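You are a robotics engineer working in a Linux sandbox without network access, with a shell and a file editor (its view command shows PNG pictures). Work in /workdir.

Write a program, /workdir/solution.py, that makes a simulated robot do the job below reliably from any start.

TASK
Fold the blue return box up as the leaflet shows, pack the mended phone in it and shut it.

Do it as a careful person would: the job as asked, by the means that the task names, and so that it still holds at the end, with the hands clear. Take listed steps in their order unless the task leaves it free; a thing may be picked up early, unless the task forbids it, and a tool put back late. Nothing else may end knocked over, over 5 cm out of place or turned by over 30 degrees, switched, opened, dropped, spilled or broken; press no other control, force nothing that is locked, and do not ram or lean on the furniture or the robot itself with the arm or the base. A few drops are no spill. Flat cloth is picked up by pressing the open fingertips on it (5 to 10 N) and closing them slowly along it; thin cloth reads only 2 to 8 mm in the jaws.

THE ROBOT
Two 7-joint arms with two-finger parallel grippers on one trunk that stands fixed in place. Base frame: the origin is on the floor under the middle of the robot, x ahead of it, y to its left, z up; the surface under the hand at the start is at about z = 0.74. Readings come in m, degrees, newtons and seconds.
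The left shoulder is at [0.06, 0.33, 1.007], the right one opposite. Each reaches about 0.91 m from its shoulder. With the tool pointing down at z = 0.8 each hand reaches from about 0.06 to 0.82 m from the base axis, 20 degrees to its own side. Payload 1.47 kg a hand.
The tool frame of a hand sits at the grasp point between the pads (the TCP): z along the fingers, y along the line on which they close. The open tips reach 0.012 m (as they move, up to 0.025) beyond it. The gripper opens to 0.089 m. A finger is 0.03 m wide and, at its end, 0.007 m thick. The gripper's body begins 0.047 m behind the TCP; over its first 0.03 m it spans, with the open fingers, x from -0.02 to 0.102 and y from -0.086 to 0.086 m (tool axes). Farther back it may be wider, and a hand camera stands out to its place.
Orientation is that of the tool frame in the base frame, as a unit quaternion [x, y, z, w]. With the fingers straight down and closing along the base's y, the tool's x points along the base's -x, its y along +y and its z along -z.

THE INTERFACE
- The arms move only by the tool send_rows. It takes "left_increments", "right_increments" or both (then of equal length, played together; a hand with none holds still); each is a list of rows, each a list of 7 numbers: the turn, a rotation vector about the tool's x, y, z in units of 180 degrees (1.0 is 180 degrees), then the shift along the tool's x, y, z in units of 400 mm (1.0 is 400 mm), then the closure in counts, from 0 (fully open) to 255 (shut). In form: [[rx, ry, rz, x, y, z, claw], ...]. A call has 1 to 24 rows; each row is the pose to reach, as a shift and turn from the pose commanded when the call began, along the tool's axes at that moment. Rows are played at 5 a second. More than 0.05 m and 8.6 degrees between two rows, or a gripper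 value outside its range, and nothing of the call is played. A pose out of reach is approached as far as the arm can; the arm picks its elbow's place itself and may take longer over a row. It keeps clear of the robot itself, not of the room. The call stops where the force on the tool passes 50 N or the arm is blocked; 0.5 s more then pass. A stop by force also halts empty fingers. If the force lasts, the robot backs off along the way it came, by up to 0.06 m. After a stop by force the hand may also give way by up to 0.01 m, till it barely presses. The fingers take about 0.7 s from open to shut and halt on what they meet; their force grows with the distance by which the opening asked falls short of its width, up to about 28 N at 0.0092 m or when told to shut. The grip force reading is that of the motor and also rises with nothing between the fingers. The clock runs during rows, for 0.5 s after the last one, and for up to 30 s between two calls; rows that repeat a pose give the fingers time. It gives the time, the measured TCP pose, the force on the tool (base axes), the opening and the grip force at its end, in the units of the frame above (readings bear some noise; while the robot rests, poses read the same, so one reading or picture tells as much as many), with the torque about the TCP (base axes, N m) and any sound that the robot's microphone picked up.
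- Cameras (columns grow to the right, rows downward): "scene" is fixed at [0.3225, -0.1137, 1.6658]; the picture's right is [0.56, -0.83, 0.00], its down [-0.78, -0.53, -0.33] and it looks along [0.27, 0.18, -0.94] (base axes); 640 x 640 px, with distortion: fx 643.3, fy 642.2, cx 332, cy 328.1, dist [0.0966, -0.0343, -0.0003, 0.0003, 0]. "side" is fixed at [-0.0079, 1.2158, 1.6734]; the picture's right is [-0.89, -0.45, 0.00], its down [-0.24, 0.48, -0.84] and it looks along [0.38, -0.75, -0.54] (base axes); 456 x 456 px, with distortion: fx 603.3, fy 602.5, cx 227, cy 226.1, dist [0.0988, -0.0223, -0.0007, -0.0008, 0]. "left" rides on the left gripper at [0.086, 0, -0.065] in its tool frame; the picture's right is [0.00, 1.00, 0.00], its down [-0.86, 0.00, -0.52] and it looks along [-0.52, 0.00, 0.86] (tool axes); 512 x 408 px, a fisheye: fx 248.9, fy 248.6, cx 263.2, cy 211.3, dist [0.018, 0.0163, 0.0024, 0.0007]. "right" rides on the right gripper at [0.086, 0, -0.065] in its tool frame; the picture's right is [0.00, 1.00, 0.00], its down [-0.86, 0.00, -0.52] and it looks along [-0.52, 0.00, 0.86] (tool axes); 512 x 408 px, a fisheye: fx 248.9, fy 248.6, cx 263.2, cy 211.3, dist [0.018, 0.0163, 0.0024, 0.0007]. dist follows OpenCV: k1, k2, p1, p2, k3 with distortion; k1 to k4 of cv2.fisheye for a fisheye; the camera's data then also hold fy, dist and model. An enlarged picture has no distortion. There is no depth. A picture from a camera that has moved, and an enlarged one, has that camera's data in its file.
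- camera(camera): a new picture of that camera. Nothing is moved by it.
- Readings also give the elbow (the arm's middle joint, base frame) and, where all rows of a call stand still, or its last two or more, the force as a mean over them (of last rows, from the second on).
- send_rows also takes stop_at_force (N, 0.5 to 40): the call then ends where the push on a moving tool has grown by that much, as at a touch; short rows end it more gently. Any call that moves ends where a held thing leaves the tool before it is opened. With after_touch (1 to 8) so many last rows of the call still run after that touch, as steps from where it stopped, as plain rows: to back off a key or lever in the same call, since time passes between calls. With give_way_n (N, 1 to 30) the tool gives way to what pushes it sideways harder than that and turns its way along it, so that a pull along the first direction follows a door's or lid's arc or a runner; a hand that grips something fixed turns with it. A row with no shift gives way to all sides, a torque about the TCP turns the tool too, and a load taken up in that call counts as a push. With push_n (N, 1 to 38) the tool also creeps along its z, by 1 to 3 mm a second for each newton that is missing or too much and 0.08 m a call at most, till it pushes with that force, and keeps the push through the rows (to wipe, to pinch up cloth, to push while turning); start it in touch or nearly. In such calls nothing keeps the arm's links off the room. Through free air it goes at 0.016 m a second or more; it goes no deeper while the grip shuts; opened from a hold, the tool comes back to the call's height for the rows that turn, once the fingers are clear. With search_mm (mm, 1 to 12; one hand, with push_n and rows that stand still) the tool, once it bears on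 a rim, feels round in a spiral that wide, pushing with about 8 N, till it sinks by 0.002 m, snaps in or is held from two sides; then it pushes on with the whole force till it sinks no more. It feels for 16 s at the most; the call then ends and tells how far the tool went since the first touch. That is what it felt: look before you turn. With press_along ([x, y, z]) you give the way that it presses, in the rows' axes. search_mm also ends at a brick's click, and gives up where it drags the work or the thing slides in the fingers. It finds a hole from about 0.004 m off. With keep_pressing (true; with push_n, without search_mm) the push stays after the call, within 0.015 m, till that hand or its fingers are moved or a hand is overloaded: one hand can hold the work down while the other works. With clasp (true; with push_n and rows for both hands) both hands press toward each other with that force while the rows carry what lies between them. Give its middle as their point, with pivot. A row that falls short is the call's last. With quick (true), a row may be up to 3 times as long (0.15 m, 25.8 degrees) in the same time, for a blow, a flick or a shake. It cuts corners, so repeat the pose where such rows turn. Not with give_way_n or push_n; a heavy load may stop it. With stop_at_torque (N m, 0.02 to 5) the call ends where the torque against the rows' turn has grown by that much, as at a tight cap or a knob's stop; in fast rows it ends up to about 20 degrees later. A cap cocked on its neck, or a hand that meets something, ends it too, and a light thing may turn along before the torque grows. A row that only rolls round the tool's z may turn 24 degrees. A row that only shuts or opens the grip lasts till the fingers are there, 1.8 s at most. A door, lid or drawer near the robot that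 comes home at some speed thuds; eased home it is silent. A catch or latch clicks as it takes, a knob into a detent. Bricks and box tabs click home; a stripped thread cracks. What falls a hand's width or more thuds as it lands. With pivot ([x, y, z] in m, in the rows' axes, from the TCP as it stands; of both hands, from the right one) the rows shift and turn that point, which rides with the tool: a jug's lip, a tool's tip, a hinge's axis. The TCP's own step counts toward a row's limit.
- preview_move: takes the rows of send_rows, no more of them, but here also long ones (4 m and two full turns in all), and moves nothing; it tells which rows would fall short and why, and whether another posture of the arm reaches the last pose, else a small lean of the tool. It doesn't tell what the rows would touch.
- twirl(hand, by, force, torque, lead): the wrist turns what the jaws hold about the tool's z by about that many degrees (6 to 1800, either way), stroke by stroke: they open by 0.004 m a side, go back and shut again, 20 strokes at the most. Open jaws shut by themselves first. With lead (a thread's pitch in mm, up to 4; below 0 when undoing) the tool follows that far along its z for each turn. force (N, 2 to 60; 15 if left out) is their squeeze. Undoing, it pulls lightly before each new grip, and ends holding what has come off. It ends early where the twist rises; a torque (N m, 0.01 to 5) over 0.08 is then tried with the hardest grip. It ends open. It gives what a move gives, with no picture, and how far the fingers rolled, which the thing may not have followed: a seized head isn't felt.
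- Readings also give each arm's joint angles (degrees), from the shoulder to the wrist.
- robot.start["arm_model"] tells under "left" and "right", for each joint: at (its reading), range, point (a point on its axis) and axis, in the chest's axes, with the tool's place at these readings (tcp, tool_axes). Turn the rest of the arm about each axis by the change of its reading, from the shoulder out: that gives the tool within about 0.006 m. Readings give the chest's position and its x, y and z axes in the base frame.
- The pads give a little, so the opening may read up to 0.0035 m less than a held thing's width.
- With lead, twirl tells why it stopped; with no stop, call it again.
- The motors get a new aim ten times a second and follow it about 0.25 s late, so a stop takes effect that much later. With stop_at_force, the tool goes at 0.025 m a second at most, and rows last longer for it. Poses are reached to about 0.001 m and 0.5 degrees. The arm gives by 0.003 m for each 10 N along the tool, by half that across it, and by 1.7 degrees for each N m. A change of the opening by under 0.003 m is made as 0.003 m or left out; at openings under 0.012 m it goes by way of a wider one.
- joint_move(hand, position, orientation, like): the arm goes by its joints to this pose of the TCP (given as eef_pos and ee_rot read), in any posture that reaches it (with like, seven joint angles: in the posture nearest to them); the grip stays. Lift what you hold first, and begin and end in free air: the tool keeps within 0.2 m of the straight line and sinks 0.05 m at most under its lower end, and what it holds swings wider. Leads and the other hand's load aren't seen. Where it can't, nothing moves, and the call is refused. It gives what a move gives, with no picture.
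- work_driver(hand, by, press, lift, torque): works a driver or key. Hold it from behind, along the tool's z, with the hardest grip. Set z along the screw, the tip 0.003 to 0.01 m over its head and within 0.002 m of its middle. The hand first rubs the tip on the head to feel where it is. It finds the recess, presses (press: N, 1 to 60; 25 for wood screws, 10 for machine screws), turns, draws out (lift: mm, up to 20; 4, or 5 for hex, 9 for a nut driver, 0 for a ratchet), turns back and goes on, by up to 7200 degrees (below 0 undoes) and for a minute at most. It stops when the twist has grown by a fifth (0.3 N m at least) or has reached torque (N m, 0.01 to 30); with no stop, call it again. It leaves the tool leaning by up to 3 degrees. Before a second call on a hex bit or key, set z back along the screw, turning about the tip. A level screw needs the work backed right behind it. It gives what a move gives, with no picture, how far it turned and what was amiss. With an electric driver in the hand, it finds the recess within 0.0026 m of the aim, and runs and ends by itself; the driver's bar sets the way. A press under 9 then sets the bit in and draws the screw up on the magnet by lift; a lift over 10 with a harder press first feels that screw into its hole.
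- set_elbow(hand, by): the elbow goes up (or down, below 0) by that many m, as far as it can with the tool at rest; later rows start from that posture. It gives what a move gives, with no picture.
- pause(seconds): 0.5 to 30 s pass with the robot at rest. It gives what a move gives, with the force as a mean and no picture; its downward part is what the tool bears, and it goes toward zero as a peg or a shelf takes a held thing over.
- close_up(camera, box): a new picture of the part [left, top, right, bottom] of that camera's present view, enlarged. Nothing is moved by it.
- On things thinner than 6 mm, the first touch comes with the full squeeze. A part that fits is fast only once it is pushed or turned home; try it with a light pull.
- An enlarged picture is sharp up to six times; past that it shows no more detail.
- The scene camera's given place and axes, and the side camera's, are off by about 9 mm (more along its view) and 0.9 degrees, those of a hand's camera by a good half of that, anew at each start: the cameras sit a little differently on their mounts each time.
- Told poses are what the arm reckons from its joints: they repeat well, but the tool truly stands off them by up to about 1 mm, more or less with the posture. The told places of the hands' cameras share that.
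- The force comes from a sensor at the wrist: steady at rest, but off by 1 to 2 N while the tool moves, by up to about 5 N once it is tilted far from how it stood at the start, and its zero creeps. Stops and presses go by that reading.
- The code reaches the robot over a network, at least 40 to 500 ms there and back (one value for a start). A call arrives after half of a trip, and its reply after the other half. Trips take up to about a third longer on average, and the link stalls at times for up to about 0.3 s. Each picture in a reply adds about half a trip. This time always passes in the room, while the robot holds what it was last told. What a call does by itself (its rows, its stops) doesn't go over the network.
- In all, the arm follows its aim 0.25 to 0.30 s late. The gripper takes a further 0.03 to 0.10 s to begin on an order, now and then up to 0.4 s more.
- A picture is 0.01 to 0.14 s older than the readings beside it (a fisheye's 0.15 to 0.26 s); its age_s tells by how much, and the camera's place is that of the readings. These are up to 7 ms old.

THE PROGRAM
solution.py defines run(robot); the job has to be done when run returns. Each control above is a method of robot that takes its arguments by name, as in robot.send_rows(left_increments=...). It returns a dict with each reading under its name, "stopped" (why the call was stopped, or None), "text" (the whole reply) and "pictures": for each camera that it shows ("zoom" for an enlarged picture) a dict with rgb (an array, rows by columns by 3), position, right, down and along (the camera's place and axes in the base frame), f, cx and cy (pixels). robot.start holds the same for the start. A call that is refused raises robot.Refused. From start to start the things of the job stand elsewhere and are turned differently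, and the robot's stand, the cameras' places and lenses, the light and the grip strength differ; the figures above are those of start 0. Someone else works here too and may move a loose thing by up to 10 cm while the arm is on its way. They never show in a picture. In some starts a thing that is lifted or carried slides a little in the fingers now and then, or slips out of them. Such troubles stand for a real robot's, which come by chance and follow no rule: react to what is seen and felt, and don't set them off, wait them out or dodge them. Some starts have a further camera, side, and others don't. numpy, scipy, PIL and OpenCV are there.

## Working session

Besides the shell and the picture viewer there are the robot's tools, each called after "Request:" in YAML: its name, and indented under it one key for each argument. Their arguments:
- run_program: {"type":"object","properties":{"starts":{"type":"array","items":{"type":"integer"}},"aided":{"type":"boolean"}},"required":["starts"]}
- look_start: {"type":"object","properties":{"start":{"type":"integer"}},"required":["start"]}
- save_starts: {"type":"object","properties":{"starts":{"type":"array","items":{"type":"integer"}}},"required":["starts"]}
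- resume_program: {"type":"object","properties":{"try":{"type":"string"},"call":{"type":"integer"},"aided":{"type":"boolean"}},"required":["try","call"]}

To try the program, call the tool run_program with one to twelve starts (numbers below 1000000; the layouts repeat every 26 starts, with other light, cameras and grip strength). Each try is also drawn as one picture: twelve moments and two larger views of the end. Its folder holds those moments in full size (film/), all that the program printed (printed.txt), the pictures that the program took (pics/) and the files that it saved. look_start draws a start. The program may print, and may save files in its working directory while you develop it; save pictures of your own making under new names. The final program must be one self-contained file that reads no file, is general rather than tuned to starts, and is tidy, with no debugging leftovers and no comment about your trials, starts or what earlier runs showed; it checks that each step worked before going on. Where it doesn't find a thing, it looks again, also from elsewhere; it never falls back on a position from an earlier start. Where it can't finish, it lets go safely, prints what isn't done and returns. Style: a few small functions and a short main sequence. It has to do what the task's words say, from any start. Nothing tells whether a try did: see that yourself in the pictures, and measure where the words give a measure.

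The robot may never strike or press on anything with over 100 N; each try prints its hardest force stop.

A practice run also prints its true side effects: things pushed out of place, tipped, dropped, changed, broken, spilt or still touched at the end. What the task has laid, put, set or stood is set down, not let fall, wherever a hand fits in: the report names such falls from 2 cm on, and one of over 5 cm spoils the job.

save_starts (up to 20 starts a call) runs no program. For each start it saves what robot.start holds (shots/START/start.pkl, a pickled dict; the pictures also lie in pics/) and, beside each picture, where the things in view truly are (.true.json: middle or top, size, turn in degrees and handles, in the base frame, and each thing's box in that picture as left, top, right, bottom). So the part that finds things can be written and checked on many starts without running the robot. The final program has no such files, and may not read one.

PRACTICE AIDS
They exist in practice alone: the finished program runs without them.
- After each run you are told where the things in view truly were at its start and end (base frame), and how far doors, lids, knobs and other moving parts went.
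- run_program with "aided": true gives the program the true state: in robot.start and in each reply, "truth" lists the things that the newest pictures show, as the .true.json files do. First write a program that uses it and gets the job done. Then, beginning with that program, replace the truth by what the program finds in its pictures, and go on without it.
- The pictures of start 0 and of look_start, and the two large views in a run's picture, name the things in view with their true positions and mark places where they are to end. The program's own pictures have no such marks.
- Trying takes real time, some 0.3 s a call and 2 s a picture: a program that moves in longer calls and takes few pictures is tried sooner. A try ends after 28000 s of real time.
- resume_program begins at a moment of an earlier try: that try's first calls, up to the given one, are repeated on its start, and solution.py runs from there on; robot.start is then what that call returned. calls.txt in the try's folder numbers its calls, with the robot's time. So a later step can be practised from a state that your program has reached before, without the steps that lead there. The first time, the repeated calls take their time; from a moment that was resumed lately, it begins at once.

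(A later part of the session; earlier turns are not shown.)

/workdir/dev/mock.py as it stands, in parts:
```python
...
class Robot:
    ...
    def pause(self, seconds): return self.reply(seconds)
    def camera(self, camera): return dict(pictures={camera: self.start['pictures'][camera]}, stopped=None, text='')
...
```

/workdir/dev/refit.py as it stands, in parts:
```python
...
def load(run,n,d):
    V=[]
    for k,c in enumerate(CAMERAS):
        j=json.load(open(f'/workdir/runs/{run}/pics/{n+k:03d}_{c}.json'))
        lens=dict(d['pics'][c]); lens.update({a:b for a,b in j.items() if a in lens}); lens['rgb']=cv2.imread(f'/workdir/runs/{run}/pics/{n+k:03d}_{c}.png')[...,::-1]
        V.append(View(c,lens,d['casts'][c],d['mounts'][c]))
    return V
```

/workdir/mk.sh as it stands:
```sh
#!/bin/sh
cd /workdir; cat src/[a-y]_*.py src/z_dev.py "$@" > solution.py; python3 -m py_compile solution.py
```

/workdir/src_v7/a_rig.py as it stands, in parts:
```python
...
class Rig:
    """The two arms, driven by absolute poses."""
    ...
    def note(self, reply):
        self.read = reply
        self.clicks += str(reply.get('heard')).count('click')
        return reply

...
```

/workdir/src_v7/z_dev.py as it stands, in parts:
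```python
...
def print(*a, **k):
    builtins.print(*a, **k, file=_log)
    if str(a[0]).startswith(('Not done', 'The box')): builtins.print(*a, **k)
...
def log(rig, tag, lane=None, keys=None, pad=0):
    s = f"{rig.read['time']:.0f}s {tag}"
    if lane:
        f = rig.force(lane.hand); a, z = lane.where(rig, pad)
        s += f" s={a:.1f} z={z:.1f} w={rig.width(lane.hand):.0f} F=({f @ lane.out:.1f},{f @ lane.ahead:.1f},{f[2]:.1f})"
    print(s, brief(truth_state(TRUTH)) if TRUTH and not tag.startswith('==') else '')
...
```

```bash
cd /workdir && for s in 216 217 218; do echo "#### $s"; awk '/== turning the box \(/{p=1} /== folding a wing/{p=0} p' runs/119_start$s/log.txt | grep -v " ear \| off \|rising\|peak\|corner" | sed 's/fw=[0-9]* bw=[0-9]* l=-*[0-9]*//; s/[lr][fb]e=\(89\|90\) //g' | cut -c1-170; done
```

```text
#### 216
284s == turning the box (1) 
293s astride s=81.4 z=17.8 w=50 F=(0.4,-0.2,-0.2) [503,63,90]  lfe=-24 rfe=-24
302s clamped s=80.9 z=17.7 w=3 F=(1.3,-2.8,8.4) [505,64,90]  lfe=-24 rfe=-24
305s LOOK29 0.66 [506,65,89]  lfe=-23 rfe=-23 | err (1.0,1.0,-0.5) 
338s LOOK30 0.73 [507,65,89]  lfe=81 lbe=84 rfe=-22 | err (1.0,0.6,-0.5) 
343s table -1.0 s=210.0 z=0.6 w=46 F=(0.8,-0.4,2.7) [506,64,89]  lfe=84 lbe=86 rfe=-24
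345s edge 199.0 s=200.4 z=0.6 w=46 F=(1.8,-0.1,3.1) [506,64,89]  lfe=84 lbe=86 rfe=-24
346s edge 195.8 s=199.6 z=0.4 w=47 F=(5.0,-0.6,3.5) [506,64,90]  lfe=84 lbe=86 rfe=-24
348s edge 194.8 s=199.4 z=0.4 w=47 F=(5.4,-0.6,4.1) [506,64,90]  lfe=84 lbe=86 rfe=-24
349s edge 194.0 s=198.9 z=0.4 w=47 F=(6.8,-1.2,4.3) [506,65,90]  lfe=84 lbe=86 rfe=-24
353s lifted s=132.6 z=71.1 w=46 F=(1.4,0.6,0.9) [507,67,90]  lfe=84 lbe=86 low=32 lwt=19 liw=52 rfe=-24
356s LOOK31 0.73 [507,66,90]  lfe=82 lbe=84 low=9 lwt=12 liw=18 rfe=-23 | err (0.5,0.5,-0.3) lwt=12/6 liw=18/25
372s open s=80.6 z=46.6 w=54 F=(0.0,-0.8,3.4) [504,62,88]  lfe=87 lbe=88 low=73 lwt=77 liw=39 rfe=-24
374s astride s=74.9 z=45.9 w=31 F=(1.3,-0.1,0.1) [505,63,89]  low=87 lwt=75 liw=34 rfe=-24
376s half s=60.7 z=22.9 w=44 F=(0.8,0.1,0.7) [506,64,89]  low=88 lwt=91 liw=39 rfe=-24
378s rolled s=69.2 z=10.5 w=35 F=(1.0,-0.2,2.9) [506,64,89]  low=89 lwt=98 liw=48 rfe=-24
380s closing s=96.3 z=9.8 w=14 F=(1.7,0.1,-1.7) [505,63,89]  low=89 lwt=72 liw=102 rfe=-24
SABOTAGE right
385s free s=95.2 z=70.7 w=36 F=(0.8,-0.3,-0.4) [506,65,90]  low=90 lwt=78 liw=101 rfe=-24
397s LOOK32 0.56 [512,65,90]  lfe=86 lbe=84 low=89 lwt=87 liw=87 llw=-3 rfe=-23 | err (5.7,-0.1,1.4) fw=92/86 lbe=84/90 lwt=87/78 liw=87/101
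407s astride s=81.9 z=18.1 w=50 F=(0.6,-0.1,-0.2) [506,65,89]  low=90 lwt=78 liw=101 rfe=-24
412s clamped s=81.9 z=16.9 w=3 F=(0.6,-1.7,5.4) [512,67,91]  low=90 lwt=79 liw=100 rfe=-24
414s LOOK33 0.66 [513,68,91]  lfe=86 lbe=84 low=88 lwt=68 liw=77 rfe=-24 | err (1.0,1.0,-0.4) lbe=84/90 lwt=68/79 liw=77/100
  HEARD 'click, click'
420s closed s=96.4 z=11.0 w=10 F=(2.8,-0.1,-0.5) [513,67,91]  low=90 lwt=81 liw=100 rfe=-24
424s free s=94.4 z=70.4 w=36 F=(0.2,-0.4,-0.8) [513,67,91]  low=90 lwt=81 liw=98 rfe=-24
426s pressed s=88.7 z=49.3 w=0 F=(1.9,-3.9,11.1) [513,67,91]  low=90 lwt=87 liw=92 rfe=-24
440s LOOK34 0.55 [518,67,91]  lfe=88 lbe=85 low=89 lwt=87 liw=88 llw=-3 rfe=-24 | err (4.7,0.3,0.4) 
440s == locking a side wall (2) 
451s holds s=95.8 z=24.0 w=10 F=(1.9,-2.5,6.6) [512,67,91]  low=90 lwt=87 liw=93 rfe=-24
453s LOOK35 0.59 [513,67,91]  lfe=88 lbe=85 low=90 lwt=87 liw=88 rfe=-23 | err (0.3,-0.4,0.2) liw=88/93
486s LOOK36 0.66 [513,67,91]  lfe=88 lbe=85 low=90 lwt=86 liw=87 rfe=81 rbe=82 | err (-0.2,-0.5,0.1) liw=87/93
492s table -1.0 s=210.6 z=0.8 w=46 F=(0.2,-1.7,4.7) [513,68,91]  low=90 lwt=87 liw=93 rfe=85 rbe=84
493s table -0.1 s=210.1 z=1.0 w=46 F=(0.4,-1.7,3.5) [513,68,91]  low=90 lwt=87 liw=93 rfe=85 rbe=84
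494s edge 199.0 s=200.4 z=0.9 w=46 F=(1.7,0.1,2.3) [513,68,91]  low=90 lwt=87 liw=93 rfe=85 rbe=84
496s edge 196.2 s=198.8 z=0.8 w=46 F=(3.2,-0.7,2.8) [513,68,91]  low=90 lwt=87 liw=93 rfe=85 rbe=84
497s edge 194.3 s=198.3 z=1.1 w=47 F=(5.1,-0.7,3.2) [513,67,91]  low=90 lwt=87 liw=93 rfe=85 rbe=84
501s lifted s=133.2 z=71.6 w=46 F=(2.1,-0.4,-0.3) [514,65,91]  low=90 lwt=87 liw=93 rfe=85 rbe=84 row=32 rwt=49 riw=18
504s LOOK37 0.65 [514,66,91]  lfe=88 lbe=85 low=90 lwt=86 liw=87 rfe=81 rbe=82 row=9 rwt=10 riw=17 | err (1.2,-0.8,0.3) liw=87/93 rwt=10/22 riw=17/6
520s open s=78.4 z=47.3 w=55 F=(-0.1,-0.6,2.5) [511,68,92]  low=90 lwt=87 liw=93 row=80 rwt=92 riw=17
521s astride s=74.8 z=46.1 w=32 F=(0.4,-1.4,1.4) [513,68,91]  low=90 lwt=87 liw=93 row=83 rwt=93 riw=16
524s half s=59.8 z=22.8 w=43 F=(-0.6,-0.1,2.5) [512,68,91]  low=90 lwt=87 liw=93 row=90 rwt=99 riw=29
526s rolled s=69.1 z=9.4 w=34 F=(-1.1,0.4,1.9) [512,68,91]  low=90 lwt=87 liw=93 row=90 rwt=99 riw=50
529s closing s=95.1 z=9.4 w=14 F=(1.1,-0.2,-0.2) [512,69,91]  low=90 lwt=88 liw=93 row=89 rwt=72 riw=102
SABOTAGE left
534s free s=95.2 z=69.8 w=36 F=(-0.2,-0.0,-0.3) [513,67,91]  low=90 lwt=88 liw=93 row=90 rwt=80 riw=100
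544s LOOK38 0.62 [517,67,91]  lfe=88 lbe=85 low=89 lwt=87 liw=87 row=88 rwt=90 riw=89 | err (5.5,0.1,0.3) rwt=90/80 riw=89/99
553s holds s=94.8 z=23.8 w=10 F=(1.5,-2.1,3.8) [512,68,91]  low=90 lwt=87 liw=93 row=90 rwt=80 riw=99
  HEARD 'click, click'
555s LOOK39 0.59 [514,67,91]  lfe=88 lbe=85 low=91 lwt=87 liw=88 row=87 rwt=72 riw=78 | err (1.3,-1.2,0.3) liw=88/93 rwt=72/80 riw=78/98
561s closed s=96.5 z=10.3 w=9 F=(1.8,0.3,-0.1) [513,68,91]  low=90 lwt=87 liw=93 row=90 rwt=81 riw=99
565s free s=95.6 z=70.1 w=36 F=(-0.0,0.1,-0.3) [513,68,91]  low=90 lwt=87 liw=93 row=90 rwt=81 riw=98
568s pressed s=90.1 z=49.6 w=0 F=(1.2,-6.5,17.0) [513,68,91]  low=90 lwt=87 liw=93 row=90 rwt=94 riw=87
579s LOOK40 0.65 [517,68,91]  lfe=88 lbe=85 low=89 lwt=87 liw=87 rfe=91 row=88 rwt=96 riw=92 | err (4.2,-0.1,0.4) riw=92/86
579s == locking a side wall (2) 
587s astride s=35.7 z=143.8 w=62 F=(0.5,0.2,-0.5) [513,68,91]  low=89 lwt=87 liw=92 row=89 rwt=93 riw=86
590s lid held 3.2 s=35.9 z=143.2 w=3 F=(0.6,0.5,-0.2) [519,67,92]  low=89 lwt=87 liw=92 row=89 rwt=93 riw=86
597s wing s=62.7 z=121.7 w=0 F=(2.1,0.4,1.0) [520,66,91]  low=89 lwt=87 liw=92 row=89 rwt=93 riw=86 rlw=148
622s LOOK41 0.61 [524,67,91]  lfe=88 lbe=85 low=89 lwt=87 liw=87 rfe=91 row=88 rwt=97 riw=92 rlw=88 | err (5.3,0.1,0.4) riw=92/86
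#### 217
345s == turning the box (1) 
357s astride s=82.6 z=17.5 w=50 F=(-0.1,-0.3,-0.3) [503,62,90]  lfe=-13 rfe=-13
362s clamped s=81.9 z=17.8 w=3 F=(-1.1,-1.4,7.7) [505,63,89]  lfe=-13 rfe=-13
366s LOOK27 0.58 [508,62,89]  lfe=-11 rfe=-13 | err (2.7,-0.8,-0.0) 
403s LOOK28 0.66 [508,63,89]  lfe=74 lbe=79 rfe=-13 | err (1.8,-1.5,0.1) lfe=74/82
411s table -1.0 s=209.6 z=0.8 w=45 F=(0.5,0.6,2.7) [506,64,89]  lfe=82 lbe=82 rfe=-13
413s edge 199.0 s=200.3 z=0.8 w=46 F=(2.7,0.0,4.4) [506,64,89]  lfe=82 lbe=82 rfe=-13
415s edge 196.4 s=198.1 z=0.8 w=46 F=(2.3,0.0,4.4) [506,64,89]  lfe=82 lbe=82 rfe=-13
416s edge 193.4 s=197.5 z=0.8 w=46 F=(4.8,0.5,3.4) [506,64,89]  lfe=82 lbe=82 rfe=-13
418s edge 192.5 s=197.0 z=0.8 w=46 F=(5.6,-0.8,4.1) [506,64,89]  lfe=82 lbe=82 rfe=-13
422s lifted s=131.4 z=70.7 w=45 F=(2.3,-0.7,0.5) [506,66,90]  lfe=82 lbe=83 low=31 lwt=24 liw=48 rfe=-13
426s LOOK29 0.59 [508,64,89]  lfe=74 lbe=79 low=7 lwt=13 liw=19 rfe=-13 | err (1.4,-1.3,-0.8) lfe=74/82
445s open s=79.8 z=47.2 w=55 F=(-0.9,-0.2,4.1) [505,63,89]  lfe=87 low=78 lwt=75 liw=40 rfe=-13
447s astride s=74.3 z=46.0 w=32 F=(0.2,-0.8,1.6) [506,64,90]  lfe=88 low=82 lwt=75 liw=38 rfe=-13
450s half s=59.5 z=22.7 w=44 F=(-0.5,0.4,1.1) [506,63,89]  low=90 lwt=89 liw=42 rfe=-13
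452s rolled s=68.2 z=9.9 w=35 F=(-1.1,0.8,1.2) [506,63,89]  low=90 lwt=94 liw=56 rfe=-13
455s closing s=94.6 z=9.6 w=13 F=(1.1,0.3,-1.3) [506,62,89]  low=89 lwt=71 liw=104 rfe=-13
SABOTAGE right
462s free s=95.0 z=69.9 w=36 F=(-0.0,0.3,-0.1) [506,64,89]  low=90 lwt=70 liw=108 rfe=-13
477s LOOK30 0.53 [509,61,88]  lfe=76 lbe=77 low=51 lwt=43 liw=68 llw=3 rfe=-13 | err (1.8,-2.5,-0.6) lfe=76/83 lwt=43/52
490s astride s=82.2 z=18.2 w=50 F=(0.3,-0.6,-0.2) [507,63,89]  lfe=83 lbe=82 low=51 lwt=52 liw=63 rfe=-13
499s clamped s=81.9 z=17.0 w=3 F=(0.4,-2.7,5.4) [510,65,89]  lfe=83 lbe=86 low=51 lwt=52 liw=63 rfe=-13
503s LOOK31 0.55 [512,64,89]  lfe=76 lbe=77 low=46 lwt=55 liw=62 rfe=-13 | err (1.9,-0.9,-0.4) lfe=76/83 lbe=77/86
512s catch s=124.7 z=61.4 w=46 F=(0.7,-1.1,-0.1) [510,65,89]  lfe=83 lbe=86 low=50 lwt=52 liw=63 rfe=-13
513s catch s=112.1 z=56.6 w=46 F=(0.5,-0.9,-0.1) [510,65,89]  lfe=83 lbe=86 low=50 lwt=52 liw=63 rfe=-13
514s catch s=98.0 z=57.9 w=43 F=(0.3,-0.6,0.2) [510,65,89]  lfe=83 lbe=86 low=50 lwt=52 liw=63 rfe=-13
516s catch s=86.2 z=55.4 w=43 F=(0.7,-0.3,0.2) [511,65,89]  lfe=83 lbe=87 low=54 lwt=52 liw=63 rfe=-13
518s astride s=74.8 z=45.8 w=32 F=(1.4,0.2,0.0) [511,65,89]  lfe=88 low=80 lwt=54 liw=65 rfe=-13
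520s half s=60.3 z=21.9 w=44 F=(0.2,1.1,0.8) [511,65,89]  lfe=88 low=84 lwt=62 liw=75 rfe=-13
522s rolled s=69.2 z=8.7 w=35 F=(-1.0,-0.0,0.0) [511,65,89]  low=87 lwt=65 liw=88 rfe=-13
524s closing s=94.6 z=9.5 w=13 F=(-2.6,0.1,0.1) [510,63,88]  low=90 lwt=71 liw=105 rfe=-13
526s closed s=95.7 z=9.7 w=9 F=(0.9,1.3,0.0) [510,64,88]  low=90 lwt=73 liw=107 rfe=-13
531s free s=95.3 z=69.6 w=36 F=(0.1,0.4,-0.1) [510,64,88]  low=90 lwt=74 liw=105 rfe=-13
  HEARD 'click, click'
534s pressed s=89.2 z=50.5 w=0 F=(2.7,-5.0,15.3) [510,64,89]  low=91 lwt=88 liw=93 rfe=-13
549s LOOK32 0.57 [513,63,89]  low=86 lwt=89 liw=89 rfe=-14 | err (3.3,-1.2,-0.1) 
549s == locking a side wall (2) 
562s holds s=94.8 z=22.9 w=10 F=(0.6,-0.4,5.7) [511,63,89]  low=90 lwt=87 liw=94 rfe=-13
565s LOOK33 0.59 [512,60,89]  low=90 lwt=89 liw=89 rfe=-13 | err (1.2,-3.2,-0.1) 
602s LOOK34 0.67 [512,61,89]  low=89 lwt=89 liw=89 rfe=81 rbe=81 | err (1.3,-2.4,-0.1) 
611s table -1.0 s=209.6 z=0.7 w=45 F=(-0.2,-3.0,4.7) [511,63,89]  low=90 lwt=87 liw=94 rfe=85 rbe=83
612s table 0.1 s=209.4 z=0.9 w=45 F=(-0.5,-1.4,2.5) [511,63,89]  low=90 lwt=87 liw=94 rfe=85 rbe=83
614s edge 199.0 s=200.1 z=0.8 w=45 F=(1.5,-0.5,1.9) [510,63,89]  low=90 lwt=87 liw=94 rfe=85 rbe=83
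616s edge 196.5 s=199.6 z=0.8 w=46 F=(4.1,0.0,2.4) [510,62,89]  low=90 lwt=87 liw=94 rfe=85 rbe=83
618s edge 195.7 s=199.2 z=0.8 w=46 F=(4.4,0.3,1.9) [510,62,89]  low=90 lwt=87 liw=94 rfe=85 rbe=83
622s lifted s=133.8 z=71.3 w=45 F=(1.3,-0.1,0.2) [511,60,89]  low=90 lwt=87 liw=94 rfe=85 rbe=84 row=32 rwt=46 riw=22
626s LOOK35 0.68 [512,60,89]  low=90 lwt=89 liw=89 rfe=81 rbe=81 row=11 rwt=7 riw=19 | err (1.9,-3.0,-0.2) rwt=7/20 riw=19/8
645s open s=78.7 z=48.1 w=54 F=(-0.7,-0.2,2.7) [510,62,89]  low=90 lwt=87 liw=94 rfe=88 rbe=88 row=77 rwt=91 riw=18
647s astride s=73.5 z=46.1 w=32 F=(-0.3,-0.9,1.0) [511,62,89]  low=90 lwt=87 liw=94 row=89 rwt=90 riw=14
650s half s=59.7 z=22.2 w=44 F=(-1.7,-0.6,1.7) [511,62,89]  low=90 lwt=87 liw=93 row=90 rwt=99 riw=29
652s rolled s=68.8 z=9.7 w=34 F=(-0.8,-0.7,2.5) [510,63,89]  low=90 lwt=87 liw=93 row=90 rwt=99 riw=49
655s closing s=95.0 z=9.2 w=14 F=(1.7,-0.4,-1.1) [510,63,89]  low=90 lwt=87 liw=93 row=89 rwt=72 riw=101
SABOTAGE left
666s free s=94.8 z=69.8 w=36 F=(-0.3,-0.6,-0.8) [510,63,89]  low=90 lwt=87 liw=94 row=90 rwt=77 riw=102
678s LOOK36 0.50 [516,61,89]  low=86 lwt=89 liw=89 rfe=93 row=38 rwt=36 riw=44 | err (6.7,-0.7,-0.1) row=38/90 rwt=36/78 riw=44/102
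694s holds s=94.6 z=25.1 w=10 F=(1.0,-1.3,6.8) [511,62,89]  low=90 lwt=86 liw=95 row=90 rwt=78 riw=101
697s LOOK37 0.57 [512,59,89]  low=90 lwt=89 liw=89 rfe=93 row=69 rwt=48 riw=59 | err (1.1,-3.4,-0.3) liw=89/95 row=69/90 rwt=48/78 riw=59/101
704s catch s=124.8 z=63.1 w=46 F=(0.3,-0.5,-0.3) [511,62,89]  low=90 lwt=86 liw=95 row=90 rwt=78 riw=100
705s catch s=111.2 z=57.6 w=46 F=(-0.1,-1.0,-0.6) [511,62,89]  low=90 lwt=86 liw=95 row=90 rwt=78 riw=100
707s catch s=97.4 z=58.6 w=44 F=(-0.3,-0.9,-0.4) [511,62,89]  low=90 lwt=86 liw=95 row=90 rwt=79 riw=100
708s catch s=84.5 z=56.6 w=44 F=(-0.4,-0.9,-0.5) [511,62,89]  low=90 lwt=86 liw=95 row=90 rwt=79 riw=100
711s astride s=73.8 z=46.8 w=31 F=(-0.4,-0.7,-0.4) [511,62,89]  low=90 lwt=86 liw=95 row=90 rwt=79 riw=100
714s half s=59.6 z=23.1 w=44 F=(-0.1,-0.8,-0.7) [511,62,89]  low=90 lwt=86 liw=95 row=90 rwt=79 riw=100
715s rolled s=68.3 z=9.5 w=35 F=(-0.7,-0.5,-0.7) [511,62,89]  low=90 lwt=86 liw=95 row=90 rwt=80 riw=99
718s closing s=95.6 z=10.7 w=12 F=(1.8,-0.7,-0.9) [511,61,89]  low=90 lwt=86 liw=95 row=90 rwt=80 riw=99
  HEARD 'click, click'
720s closed s=96.4 z=10.6 w=9 F=(2.7,-0.7,-1.0) [511,61,89]  low=90 lwt=86 liw=95 row=90 rwt=81 riw=100
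725s free s=93.6 z=70.6 w=36 F=(-0.5,-0.7,-0.5) [511,61,89]  low=90 lwt=86 liw=95 row=90 rwt=81 riw=98
727s pressed s=88.9 z=49.9 w=0 F=(-0.7,-5.0,12.0) [511,61,89]  low=90 lwt=86 liw=95 row=90 rwt=85 riw=96
742s LOOK38 0.62 [516,59,89]  low=88 lwt=89 liw=89 row=88 rwt=93 riw=91 | err (6.2,-2.7,-0.4) liw=89/94 rwt=93/85
742s == locking a side wall (2) 
753s astride s=35.1 z=143.2 w=62 F=(0.6,0.2,-0.5) [510,62,89]  low=89 lwt=85 liw=94 row=89 rwt=85 riw=94
757s lid held 3.2 s=35.8 z=143.8 w=3 F=(0.6,0.4,-0.6) [518,60,89]  low=89 lwt=85 liw=94 row=89 rwt=85 riw=94
765s wing s=62.8 z=121.6 w=0 F=(1.7,-0.1,-0.1) [517,59,89]  low=89 lwt=85 liw=94 row=89 rwt=85 riw=94 rlw=143
793s LOOK39 0.61 [522,58,88]  low=87 lwt=89 liw=89 row=89 rwt=93 riw=91 rlw=86 | err (6.5,-2.0,-0.7) liw=89/94 rwt=93/85
#### 218
410s == turning the box (1) 
422s astride s=82.1 z=18.3 w=50 F=(0.7,-0.0,-0.1) [500,67,90]  lfe=-26 rfe=-26
427s clamped s=82.0 z=17.0 w=3 F=(0.9,-1.1,5.8) [500,67,90]  lfe=-26 rfe=-26
430s LOOK33 0.65 [501,69,90]  lfe=-26 rfe=-24 | err (1.2,2.0,-0.2) 
467s LOOK34 0.75 [502,68,90]  lfe=84 lbe=83 rfe=-25 | err (1.2,0.3,-0.3) 
475s table -1.0 s=209.7 z=0.7 w=45 F=(1.6,-1.9,4.3) [501,68,90]  lfe=83 lbe=85 rfe=-26
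477s table -0.2 s=209.6 z=0.7 w=45 F=(1.6,-0.7,2.4) [501,68,90]  lfe=83 lbe=85 rfe=-26
479s edge 199.0 s=200.0 z=0.7 w=45 F=(2.6,-0.8,2.3) [501,68,90]  lfe=83 lbe=85 rfe=-26
480s edge 196.2 s=199.6 z=0.3 w=46 F=(5.4,-0.3,2.9) [501,68,90]  lfe=83 lbe=85 rfe=-26
482s edge 195.3 s=199.2 z=0.2 w=46 F=(6.2,-0.8,3.5) [501,68,90]  lfe=83 lbe=85 rfe=-26
486s lifted s=133.7 z=70.3 w=45 F=(2.9,-0.6,0.2) [502,70,90]  lfe=83 lbe=85 low=38 lwt=39 liw=19 rfe=-26
490s LOOK35 0.78 [503,70,90]  lfe=84 lbe=83 low=15 lwt=8 liw=14 rfe=-24 | err (1.9,0.8,-0.0) lwt=8/17 liw=14/7
510s open s=79.9 z=45.6 w=55 F=(-0.5,-0.0,2.3) [499,66,89]  lfe=88 low=81 lwt=89 liw=22 rfe=-26
512s astride s=74.5 z=45.4 w=32 F=(1.3,-0.7,0.1) [500,67,90]  low=85 lwt=90 liw=18 rfe=-26
514s half s=60.1 z=21.7 w=44 F=(-1.1,-0.4,0.9) [500,67,90]  low=89 lwt=98 liw=30 rfe=-26
516s rolled s=68.6 z=10.3 w=36 F=(0.7,0.0,3.3) [500,67,90]  low=89 lwt=99 liw=48 rfe=-26
520s closing s=96.0 z=8.6 w=15 F=(2.2,0.7,-1.6) [500,67,90]  low=89 lwt=72 liw=101 rfe=-26
SABOTAGE right
525s free s=95.4 z=69.8 w=36 F=(0.6,-0.3,-0.4) [500,69,90]  low=90 lwt=79 liw=100 rfe=-26
539s LOOK36 0.62 [504,69,90]  low=89 lwt=90 liw=90 rfe=-26 | err (3.9,0.4,0.2) lwt=90/79 liw=90/100
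551s astride s=82.3 z=16.9 w=50 F=(0.3,0.0,0.0) [500,69,90]  low=90 lwt=79 liw=100 rfe=-26
555s clamped s=82.6 z=17.1 w=3 F=(1.1,-2.4,8.8) [505,69,90]  low=90 lwt=80 liw=99 rfe=-26
559s LOOK37 0.67 [507,71,90]  low=88 lwt=92 liw=90 rfe=-25 | err (1.6,2.3,0.4) lwt=92/80 liw=90/99
567s closed s=97.2 z=9.3 w=9 F=(3.1,0.4,0.1) [505,70,90]  low=90 lwt=81 liw=99 rfe=-26
571s free s=95.2 z=69.9 w=36 F=(0.8,-0.6,-0.6) [506,70,90]  low=90 lwt=81 liw=98 rfe=-26
574s pressed s=89.9 z=49.3 w=0 F=(3.0,-5.6,13.3) [506,70,90]  low=90 lwt=89 liw=91 rfe=-26
578s pressed s=93.0 z=50.2 w=0 F=(3.2,-5.7,14.7) [506,70,90]  low=91 lwt=89 liw=90 rfe=-26
582s pressed s=86.7 z=42.8 w=0 F=(-2.2,-0.4,1.9) [506,69,90]  low=89 lwt=89 liw=90 rfe=-26
598s LOOK38 0.58 [510,69,91]  low=89 lwt=90 liw=89 rfe=-27 | err (3.8,0.9,0.6) 
610s astride s=81.2 z=17.9 w=50 F=(0.5,0.1,-0.1) [506,68,90]  low=89 lwt=89 liw=90 rfe=-26
614s clamped s=80.9 z=18.0 w=3 F=(1.1,-2.6,8.7) [509,69,91]  low=89 lwt=89 liw=90 rfe=-26
618s LOOK39 0.65 [511,71,91]  low=88 lwt=91 liw=89 rfe=-25 | err (2.1,2.1,-0.2) 
626s closed s=97.4 z=10.1 w=10 F=(3.5,0.1,-0.3) [510,69,91]  low=90 lwt=90 liw=91 rfe=-26
631s free s=95.9 z=69.6 w=36 F=(1.0,-0.3,-1.1) [510,69,91]  low=89 lwt=89 liw=90 rfe=-26
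634s pressed s=89.9 z=49.5 w=0 F=(1.9,-3.9,11.1) [510,69,91]  low=90 lwt=89 liw=90 rfe=-26
637s pressed s=93.2 z=50.2 w=0 F=(3.7,-5.1,12.8) [510,69,91]  low=90 lwt=89 liw=90 rfe=-26
641s pressed s=86.3 z=42.9 w=0 F=(-1.8,-0.6,1.6) [510,69,91]  low=89 lwt=89 liw=90 rfe=-26
657s LOOK40 0.66 [512,69,91]  low=88 lwt=90 liw=89 rfe=-26 | err (2.4,0.5,0.7) 
669s astride s=82.1 z=17.8 w=50 F=(0.5,-0.1,0.5) [510,68,90]  low=89 lwt=89 liw=90 rfe=-26
674s clamped s=82.0 z=18.1 w=3 F=(1.2,-2.3,9.0) [512,69,91]  low=89 lwt=89 liw=90 rfe=-26
677s LOOK41 0.68 [514,71,91]  low=88 lwt=90 liw=89 rfe=-24 | err (2.2,2.0,-0.2) 
685s closed s=96.8 z=10.9 w=10 F=(4.8,0.0,-0.8) [513,70,91]  low=90 lwt=89 liw=92 rfe=-26
690s free s=93.7 z=71.0 w=36 F=(0.8,-0.3,-1.4) [513,70,91]  low=89 lwt=88 liw=91 rfe=-26
693s pressed s=88.3 z=49.2 w=0 F=(2.6,-5.0,10.2) [514,70,91]  low=90 lwt=88 liw=91 rfe=-26
697s pressed s=91.3 z=50.3 w=0 F=(2.7,-5.2,11.8) [514,70,91]  low=90 lwt=89 liw=91 rfe=-26
701s pressed s=85.8 z=43.3 w=0 F=(-0.8,-0.8,-0.6) [513,70,91]  low=89 lwt=88 liw=91 rfe=-26
716s LOOK42 0.72 [515,69,91]  low=88 lwt=89 liw=90 rfe=-26 | err (2.2,0.4,-0.4) 
Not done: locking a side wall (it did not hold) and all that comes after it
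```

```bash
cd /workdir && grep -n "STOP\|TROUBLE\|HEARD" runs/119_start21*/log.txt | cut -c1-260; grep -il click runs/119_start218/* 2>/dev/null; ls runs/119_start218 | head -20; python3 - <<'EOF'
import pickle
d=pickle.load(open('/workdir/shots/1/start.pkl','rb')) if __import__('os').path.exists('/workdir/shots/1/start.pkl') else None
print(d and list(d.keys()))
EOF
grep -v "send_rows$\|camera$\|pause$\|joint_move$" runs/119_start218/calls.txt | head
```

```text
runs/119_start216/log.txt:80:  HEARD 'click, click'
runs/119_start216/log.txt:112:  HEARD 'click, click'
runs/119_start217/log.txt:88:  HEARD 'click, click'
runs/119_start217/log.txt:127:  HEARD 'click, click'
runs/119_start217/log.txt:168:  STOP stopped in row 7 (right hand): the held thing left the too
runs/119_start218/log.txt:15:  STOP stopped in row 13 (right hand): the force on the tool passed its limit at 50 N (the readings are from after the stop); the command [-0.8, 0.7, 1.9] [-0.3, -0.3, 1.1]
runs/119_start218/solution.py
calls.txt
film
film.png
log.txt
look000.pkl
look001.pkl
look002.pkl
look003.pkl
look004.pkl
look005.pkl
look006.pkl
look007.pkl
look008.pkl
look009.pkl
look010.pkl
look011.pkl
look012.pkl
look013.pkl
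look014.pkl
look015.pkl
['stopped', 'text', 'time', 'left_eef_pos', 'left_ee_rot', 'left_ft_force', 'left_torque', 'left_gripper_width', 'left_finger_force', 'left_joint angles', 'left_elbow', 'right_eef_pos', 'right_ee_rot', 'right_ft_force', 'right_torque', 'right_gripper_width', 'right_finger_force', 'right_joint angles', 'right_elbow', 'chest position', 'chest axes', 'pictures', 'arm_model']
```

```bash
cd /workdir && sed -n 1,52p runs/119_start218/log.txt | cut -c1-200; cat src/c_place.py
```

```text
72s == CALIB11 [492,126,-65]  | err (1.1,1.1,0.5)  lay [533.1 144.8]
75s PHONE11 [ 529.7 -158.3] 55 | err [2.7 1.7] 0
81s PHONE12 [ 529.9 -158.3] 56 | err [2.9 1.7] 1
88s PHONE13 [ 525.9 -162.9] 55 | err [-1.1 -2.9] 0
102s phone 50.2 s=0.1 z=16.9 w=50 F=(0.2,-0.3,-1.3) [491,125,-66] 
107s set down s=0.3 z=3.7 w=50 F=(0.4,-0.1,-0.4) [491,125,-66] 
116s PHONE14 [ 503.5 -295. ] 0 | err [1.5 0. ] 0
116s == moving the phone out of the way (1) 
119s LOOK15 0.83 [493,126,-65]  | err (1.7,1.4,0.5) 
125s LOOK16 0.82 [493,126,-65]  | err (1.7,1.4,0.5) 
132s LOOK17 0.73 [492,126,-65]  | err (0.9,0.7,0.5) 
145s stroke 0 [ -64.3 -114.1    0. ] F=3.9 4.7 [447,34,-68] 
149s LOOK18 0.71 [447,35,-68]  | err (1.0,0.8,0.4) 
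154s LOOK19 0.67 [447,34,-68]  | err (1.1,0.4,0.4) 
  STOP stopped in row 13 (right hand): the force on the tool passed its limit at 50 N (the readings are from after the stop); the command [-0.8, 0.7, 1.9] [-0.3, -0.3, 1.1]
161s stroke 60 [-10.3  -2.4   0. ] F=1.9 1.1 [447,29,-59] 
165s LOOK20 0.69 [448,30,-59]  | err (0.9,1.1,0.0) 
170s LOOK21 0.68 [448,30,-59]  | err (1.1,1.0,0.1) 
183s stroke 60 [-7.7 -3.9  0. ] F=4.3 6.2 [454,7,-23] 
187s LOOK22 0.64 [455,8,-23]  | err (0.7,0.8,0.0) 
193s LOOK23 0.69 [455,7,-23]  | err (1.0,0.4,-0.0) 
203s stroke 37 [9.3 0.9 0. ] F=6.5 3.0 [473,4,-5] 
207s LOOK24 0.68 [473,4,-5]  | err (0.5,0.7,0.3) 
217s LOOK25 0.79 [474,4,-5]  | err (0.8,0.9,0.3) 
217s == sliding the blank into place (1) 
228s hold s=83.6 z=2.8 w=0 F=(-0.0,-1.6,19.4) [473,3,-5] 
235s table -1.0 s=112.2 z=0.9 w=45 F=(1.6,-0.6,3.5) [473,3,-5] 
237s edge 101.5 s=105.1 z=0.5 w=46 F=(6.7,-1.1,5.3) [473,3,-5] 
238s edge 100.4 s=105.1 z=0.5 w=46 F=(7.2,-0.7,3.8) [473,3,-5] 
243s lifted s=58.4 z=112.5 w=46 F=(9.5,-1.1,5.4) [474,5,-4] tilt=42 fw=6 bw=42
247s LOOK26 0.70 [474,4,-5] tilt=11 bw=13 | err (0.9,-0.2,0.4) 
253s rest s=122.4 z=6.4 w=0 F=(0.9,0.2,-0.1) [473,4,-5] tilt=11 bw=11
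265s hold s=-8.8 z=11.3 w=0 F=(-1.0,0.7,14.1) [471,6,-5] tilt=7 fw=18 bw=13
268s LOOK27 0.55 [472,10,-5] fw=74 bw=14 | err (1.1,0.0,0.5) 
278s over s=33.6 z=22.1 w=0 F=(7.8,-2.7,8.6) [471,10,-5] fw=140 bw=13 lfe=-11 rfe=-11
279s over s=31.7 z=20.0 w=0 F=(9.4,-1.8,14.6) [471,10,-5] fw=145 bw=13 lfe=-23 rfe=-23
281s over s=30.8 z=18.6 w=0 F=(9.4,-0.6,16.4) [471,10,-5] fw=148 bw=13 lfe=-32 rfe=-32
282s over s=30.0 z=17.4 w=0 F=(6.5,2.5,14.9) [471,10,-5] fw=151 bw=13 lfe=-43 rfe=-43
296s held s=30.0 z=17.0 w=0 F=(3.9,3.7,12.8) [471,10,-5] fw=152 bw=13 lfe=-48 rfe=-48
308s LOOK28 0.72 [470,13,-5] fw=91 bw=14 lfe=-25 rfe=-25 | err (0.9,0.0,0.1) 
308s == raising the front wall (1) 
323s hold s=16.0 z=3.1 w=0 F=(-0.3,-1.1,14.2) [469,13,-5] fw=90 bw=13 lfe=-26 rfe=-26
324s LOOK29 0.70 [470,13,-5] fw=88 bw=13 lfe=-26 rfe=-25 | err (0.7,-0.1,0.1) 
330s rest s=277.7 z=6.0 w=0 F=(0.4,0.3,0.3) [469,13,-5] fw=89 bw=13 lfe=-26 rfe=-26
336s lid up s=67.4 z=161.7 w=0 F=(1.8,0.2,-0.2) [469,13,-5] fw=88 bw=81 l=10 lfe=-26 rfe=-26
337s LOOK30 0.44 [470,15,-5] fw=88 bw=80 l=11 lfe=-25 rfe=-26 | err (1.0,1.5,-0.0) 
349s over s=30.5 z=36.8 w=0 F=(11.4,-4.4,14.2) [469,12,-5] fw=88 bw=125 l=-20 lfe=-26 rfe=-26
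351s over s=24.1 z=31.7 w=0 F=(10.2,-2.5,16.9) [469,12,-5] fw=88 bw=136 l=-42 lfe=-26 rfe=-26
352s over s=23.4 z=31.2 w=0 F=(8.2,-1.6,17.6) [469,12,-5] fw=88 bw=137 l=-44 lfe=-26 lbe=-4 rfe=-26 rbe=-4
353s over s=24.2 z=30.4 w=0 F=(5.0,1.0,15.3) [469,12,-5] fw=88 bw=137 l=-44 lfe=-26 lbe=-5 rfe=-26 rbe=-5
368s held s=25.3 z=29.8 w=0 F=(4.6,1.6,13.0) [469,11,-5] fw=88 bw=137 l=-44 lfe=-26 lbe=-5 rfe=-26 rbe=-5
382s LOOK31 0.67 [469,12,-5] fw=87 bw=80 l=-23 lfe=-26 rfe=-26 | err (1.4,1.2,0.1) 


def stroke(rig, eyes, box, by, shift):
    """Press two fingertips on the flat blank and turn and slide it about its middle."""
    middle, arms = box.at(MIDDLE), {}
    ring = 24 * np.array([[cos(a), sin(a)] for a in range(0, 360, 45)])
    for hand in SIDE:
        outward = SIDE[hand] * turn(UP, -by / 2)[:, 1]
        arms[hand] = next(r * outward for r in range(125, 0, -5)
                          if CARD.covers((box.local(middle + r * outward)[:2] + ring)[None]).any(0).sum() == len(ring) or r <= 80)

    def pose(hand, angle, slide, z=3):
        return tips_at(middle + slide + turn(UP, angle) @ arms[hand] + UP * z, pointing_down(angle - by / 2), 0)

    rig.move({hand: [pose(hand, 0, 0, 45)] for hand in SIDE})
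    if np.linalg.norm(eyes.box().at(MIDDLE) - middle) > 8:
        return
    rig.move({hand: [pose(hand, 0, 0, 12), pose(hand, 0, 0, 4)] for hand in SIDE})
    with suppress(Trouble):
        rig.move({hand: [pose(hand, 0, 0)] * 4 + [pose(hand, a, 0) for a in np.linspace(0, by, 7)[1:]] + [pose(hand, by, shift)] * 2
                  for hand in SIDE}, step=5, push_n=5, stop_at_force=35)
    log(rig, f'stroke {by:.0f} {shift} F={rig.force("left")[2]:.1f} {rig.force("right")[2]:.1f}', None, 'x')
    rig.rise(SIDE, 45)


def is_square(box, depth):
    return abs(box.yaw) < 5 and np.linalg.norm(box.at(MIDDLE) - [depth, 50, TABLE]) < 18


def square_up(rig, eyes, depth):
    """Bring the flat blank in front of the robot with its lid to the left."""
    park(rig, 4, depth)
    for _ in range(10):
        box = eyes.box()
        if is_square(box, depth):
            return
        shift = np.array([depth, 50, TABLE]) - box.at(MIDDLE)
        stroke(rig, eyes, box, np.clip(-1.6 * box.yaw, -60, 60) * (np.linalg.norm(shift) < 45), 1.2 * shift)


def phone_pose(point, heading, z, width):
    """Fingertips at this height across the phone."""
    return tips_at([point[0], point[1], TABLE + z], pointing_down(heading), max(width, 50))[:2] + (width,)


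def draw_nearer(rig, point):
    """Press a fingertip on a phone that lies too far out to be gripped, and slide it toward the right shoulder."""
    distance = np.linalg.norm(point - UNDER_SHOULDER)
    away = (point - UNDER_SHOULDER) / distance
    axes = turn(np.cross(away, UP), (distance - 660) / 4.3) @ pointing_down(np.degrees(np.arctan2(away[1], away[0])))

    def pose(out, z):
        return tips_at(UNDER_SHOULDER + away * out + UP * z, axes, 0)

    rig.go('right', pose(distance, 110), pose(distance + 10, 32))
    rig.go('right', *[pose(distance + 10, 32)] * 8, pose(660, 32), step=12, push_n=4)
    log(rig, 'drawn', Lane(Box(*point[:2], 0), 'right'), 'x')
    rig.rise(['right'], 45)


def hover(rig, eyes):
    """Bring the open fingers over the phone, wherever it gets to meanwhile; gives its middle and heading."""
    point, seen = eyes.phone()
    for _ in range(6):
        aim, heading = point, 10 + wrap(seen - 10, 180)
        in_reach = np.linalg.norm(aim - UNDER_SHOULDER) < 700
        rig.go('right', rig.shifted('right', UP * max(TABLE + 110 - rig.tips('right')[2], 0)))
        if in_reach:
            rig.go('right', phone_pose(aim, heading, 110, 84), phone_pose(aim, heading, 60, 84))
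        else:
            draw_nearer(rig, aim)
        point, seen = eyes.phone()
        if in_reach and np.linalg.norm(point - aim) < 10 and abs(wrap(seen - heading, 180)) < 10:
            return point, heading + wrap(seen - heading, 180)
    raise Trouble('the phone does not lie still within reach')


def take_phone(rig, eyes):
    """Grip the phone across its middle and lift it just off the table."""
    point, heading = hover(rig, eyes)
    rig.go('right', phone_pose(point, heading, 26, 84))
    if rig.go('right', phone_pose(point, heading, 5, 84), stop_at_force=5) and rig.tips('right')[2] > TABLE + 13:
        raise Trouble('the fingers do not get down beside the phone')
    rig.go('right', phone_pose(point, heading, 5, 56), *[phone_pose(point, heading, 5, 30)] * 2, gape=10)
    rig.go('right', phone_pose(point, heading, 17, 30), step=8, laden=True)
    log(rig, f'phone {rig.width("right"):.1f}', Lane(Box(*point[:2], 0), 'right'), 'x')
    if not 44 < rig.width('right') < 54:
        raise Trouble('the phone is not in the fingers')


def set_phone(rig, way, floor):
    """Carry the phone through these (point, heading, height) and set it down on a floor of this height."""
    point, heading, _ = way[-1]
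    lost = rig.go('right', *[phone_pose(*stop, 30) for stop in way], phone_pose(point, heading, floor + 17, 30), step=25, laden=True)
    if lost or rig.width('right') < 44:
        raise Trouble('the phone slipped out of the fingers')
    rig.go('right', phone_pose(point, heading, floor + 2, 30), stop_at_force=2.5)
    log(rig, 'set down', Lane(Box(*point[:2], 0), 'right'), 'x')


def is_clear(phone):
    point, heading = phone
    return point[1] + 59 * abs(sin(heading)) + 25 * abs(cos(heading)) < -240


def clear_phone(rig, eyes, depth):
    """Lay the phone to the right of the room that the blank needs."""
    park(rig, 6)
    take_phone(rig, eyes)
    set_phone(rig, [(np.array([depth + 20, -295, TABLE]), 0, 17)], 0)
```

View /workdir/runs/119_start218/film.png

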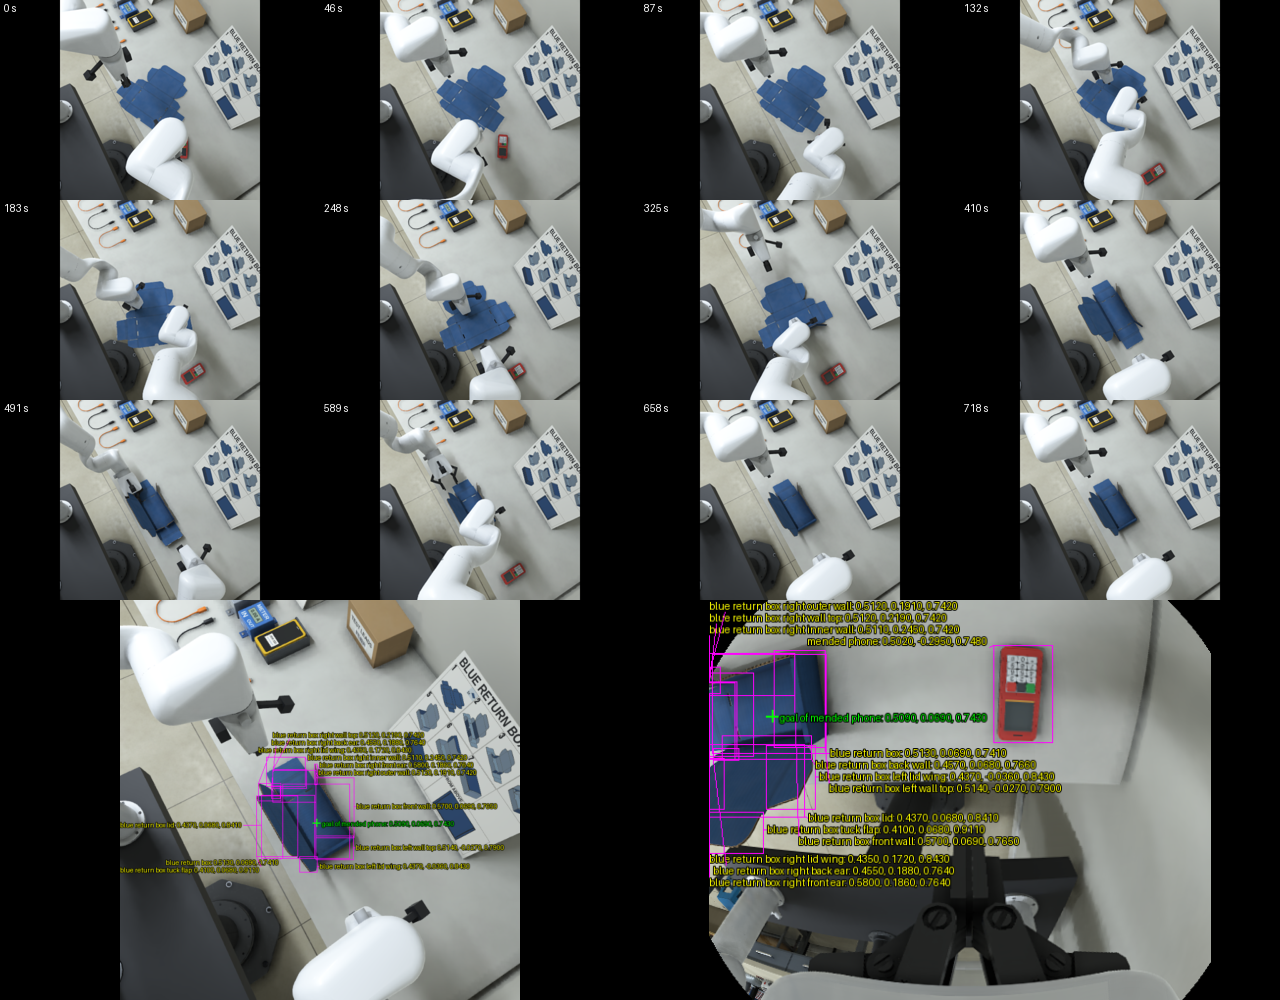

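```bash
cd /workdir && awk '$2>535 && $2<570 {print}' runs/119_start218/calls.txt | tr '\n' ';'; cat > dev/x2.py <<'EOF'

def run(robot):
    rig = Rig(robot)
    log(rig, 'start', None, K)
    for k in range(25):
        r = robot.camera(camera='right')
        if k == 0: print(sorted(r), r['text'][:400])
        T = {t['name'].replace('blue return box ', ''): t for t in r.get('truth', [])}
        print(k, r.get('time'), r.get('heard'), 'click' in r['text'], T.get('left wall top', {}).get('now'))
    rig.note(robot.pause(seconds=0.5)); log(rig, 'end', None, K)
EOF
./mk.sh dev/x2.py
```

```text
291 537.7 s send_rows;292 539.1 s pause;293 539.5 s camera;294 540.1 s camera;295 540.6 s camera;296 542.5 s joint_move;297 543.7 s joint_move;298 547.0 s send_rows;299 550.7 s send_rows;300 553.7 s send_rows;301 555.4 s send_rows;302 557.3 s send_rows;303 558.7 s pause;304 559.1 s camera;305 559.7 s camera;306 560.3 s camera;307 564.7 s send_rows;308 566.9 s send_rows;309 569.9 s send_rows;
```

Request:
resume_program:
  try: "119_start218"
  call: 301
  aided: true

```text
start 218: the program ran to its end; ended at 572 s after 26 calls; force stops 1, the hardest at 50 N; side effects: return box back is still touched; return box right back ear is still touched; picture: runs/120_start218/film.png
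truly, at the start (base frame, m): blue return box middle [0.491, 0.125, 0.741], turned -66.0 degrees; mended phone middle [0.527, -0.16, 0.748], turned 145.0 degrees; blue return box inside top [0.495, 0.126, 0.743], turned -66.0 degrees; blue return box right front ear middle [0.469, -0.017, 0.741], turned to -0.0 degrees (shut 90.0, open 0.0); blue return box right inner wall middle [0.565, -0.036, 0.741], turned to 0.0 degrees (shut 90.0, open 0.0); blue return box right wall top middle [0.553, -0.012, 0.741], turned to 0.0 degrees (shut 90.0, open 0.0); blue return box left outer wall middle [0.441, 0.236, 0.741], turned to -0.0 degrees (shut 90.0, open 0.0); blue return box left front ear middle [0.37, 0.2, 0.741], turned to -0.0 degrees (shut 90.0, open 0.0); blue return box left wall top middle [0.429, 0.261, 0.741], turned to 0.0 degrees (shut 90.0, open 0.0); blue return box right outer wall middle [0.542, 0.013, 0.741], turned to 0.0 degrees (shut 90.0, open 0.0); blue return box front wall middle [0.418, 0.091, 0.741], turned to 0.0 degrees (shut 90.0, open 0.0); blue return box left inner wall middle [0.418, 0.285, 0.741], turned to 0.0 degrees (shut 90.0, open 0.0); blue return box left back ear middle [0.514, 0.266, 0.741], turned to 0.0 degrees (shut 90.0, open 0.0); blue return box back wall middle [0.565, 0.158, 0.741], turned to -0.0 degrees (shut 90.0, open 0.0); blue return box right back ear middle [0.613, 0.049, 0.741], turned to 0.0 degrees (shut 90.0, open 0.0); blue return box left lid wing middle [0.595, 0.286, 0.741], turned to 0.0 degrees (shut 90.0, open 0.0)
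truly, at the end (base frame, m): blue return box middle [0.505, 0.069, 0.742], turned 90.0 degrees; mended phone middle [0.502, -0.295, 0.748], turned 90.0 degrees; blue return box inside top [0.501, 0.069, 0.743], turned 90.0 degrees; blue return box right back ear middle [0.448, 0.189, 0.764], turned to 0.0 degrees (shut 90.0, open 0.0); blue return box right outer wall middle [0.505, 0.192, 0.742], turned to 0.6 degrees (shut 90.0, open 0.0); blue return box right lid wing middle [0.428, 0.173, 0.842], turned to 0.1 degrees (shut 90.0, open 0.0); blue return box right wall top middle [0.505, 0.219, 0.742], turned to 0.1 degrees (shut 90.0, open 0.0); blue return box right inner wall middle [0.505, 0.246, 0.742], turned to -0.0 degrees (shut 90.0, open 0.0); blue return box back wall middle [0.449, 0.069, 0.766], turned to 89.3 degrees (shut 90.0, open 0.0); blue return box right front ear middle [0.573, 0.186, 0.764], turned to -25.6 degrees (shut 90.0, open 0.0); blue return box lid middle [0.429, 0.069, 0.841], turned to -20.4 degrees (shut 90.0, open 0.0); blue return box front wall middle [0.563, 0.069, 0.765], turned to 88.0 degrees (shut 90.0, open 0.0); blue return box tuck flap middle [0.401, 0.069, 0.911], turned to -0.2 degrees (shut 90.0, open 0.0); blue return box left back ear middle [0.473, -0.026, 0.765], turned to 89.5 degrees (shut 90.0, open 0.0); blue return box left inner wall middle [0.506, -0.022, 0.767], turned to 98.5 degrees (shut 90.0, open 0.0); blue return box left wall top middle [0.506, -0.026, 0.79], turned to 80.5 degrees (shut 90.0, open 0.0)
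truly, parts that move: blue return box right front ear turns from 90 (shut) to 0 (open) degrees: -0 at the start, -48.5 to 0.1 on the way, -25.6 at the end; blue return box right inner wall turns from 90 (shut) to 0 (open) degrees: 0 at the start, 0 to 0 on the way, -0 at the end; blue return box right wall top turns from 90 (shut) to 0 (open) degrees: 0 at the start, 0 to 0.2 on the way, 0.1 at the end; blue return box left outer wall turns from 90 (shut) to 0 (open) degrees: -0 at the start, -0.1 to 90.6 on the way, 89.5 at the end; blue return box left front ear turns from 90 (shut) to 0 (open) degrees: -0 at the start, -48.5 to 142.9 on the way, 89.5 at the end; blue return box left wall top turns from 90 (shut) to 0 (open) degrees: 0 at the start, 0 to 100.4 on the way, 80.5 at the end; blue return box right outer wall turns from 90 (shut) to 0 (open) degrees: 0 at the start, 0 to 1.1 on the way, 0.6 at the end; blue return box front wall turns from 90 (shut) to 0 (open) degrees: 0 at the start, 0 to 151.5 on the way, 88 at the end
```

```bash
cd /workdir && cat runs/120_start218/log.txt | cut -c1-900
```

```text
555s start [505,69,90] fw=86 bw=89 l=-20 lbe=90 lwt=80 liw=99 rfe=-26
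['pictures', 'stopped', 'taken', 'text', 'truth'] taken
0 None None False 80.1
1 None None False 80.2
2 None None False 80.2
3 None None False 80.3
4 None None False 80.4
5 None None False 80.4
6 None None False 80.5
7 None None False 80.5
8 None None False 80.5
9 None None False 80.5
10 None None False 80.5
11 None None False 80.5
12 None None False 80.5
13 None None False 80.5
14 None None False 80.5
15 None None False 80.5
16 None None False 80.5
17 None None False 80.5
18 None None False 80.5
19 None None False 80.5
20 None None False 80.5
21 None None False 80.5
22 None None False 80.5
23 None None False 80.5
24 None None False 80.5
572s end [505,69,90] fw=88 bw=89 l=-20 lbe=90 lwt=80 liw=98 rfe=-26
```

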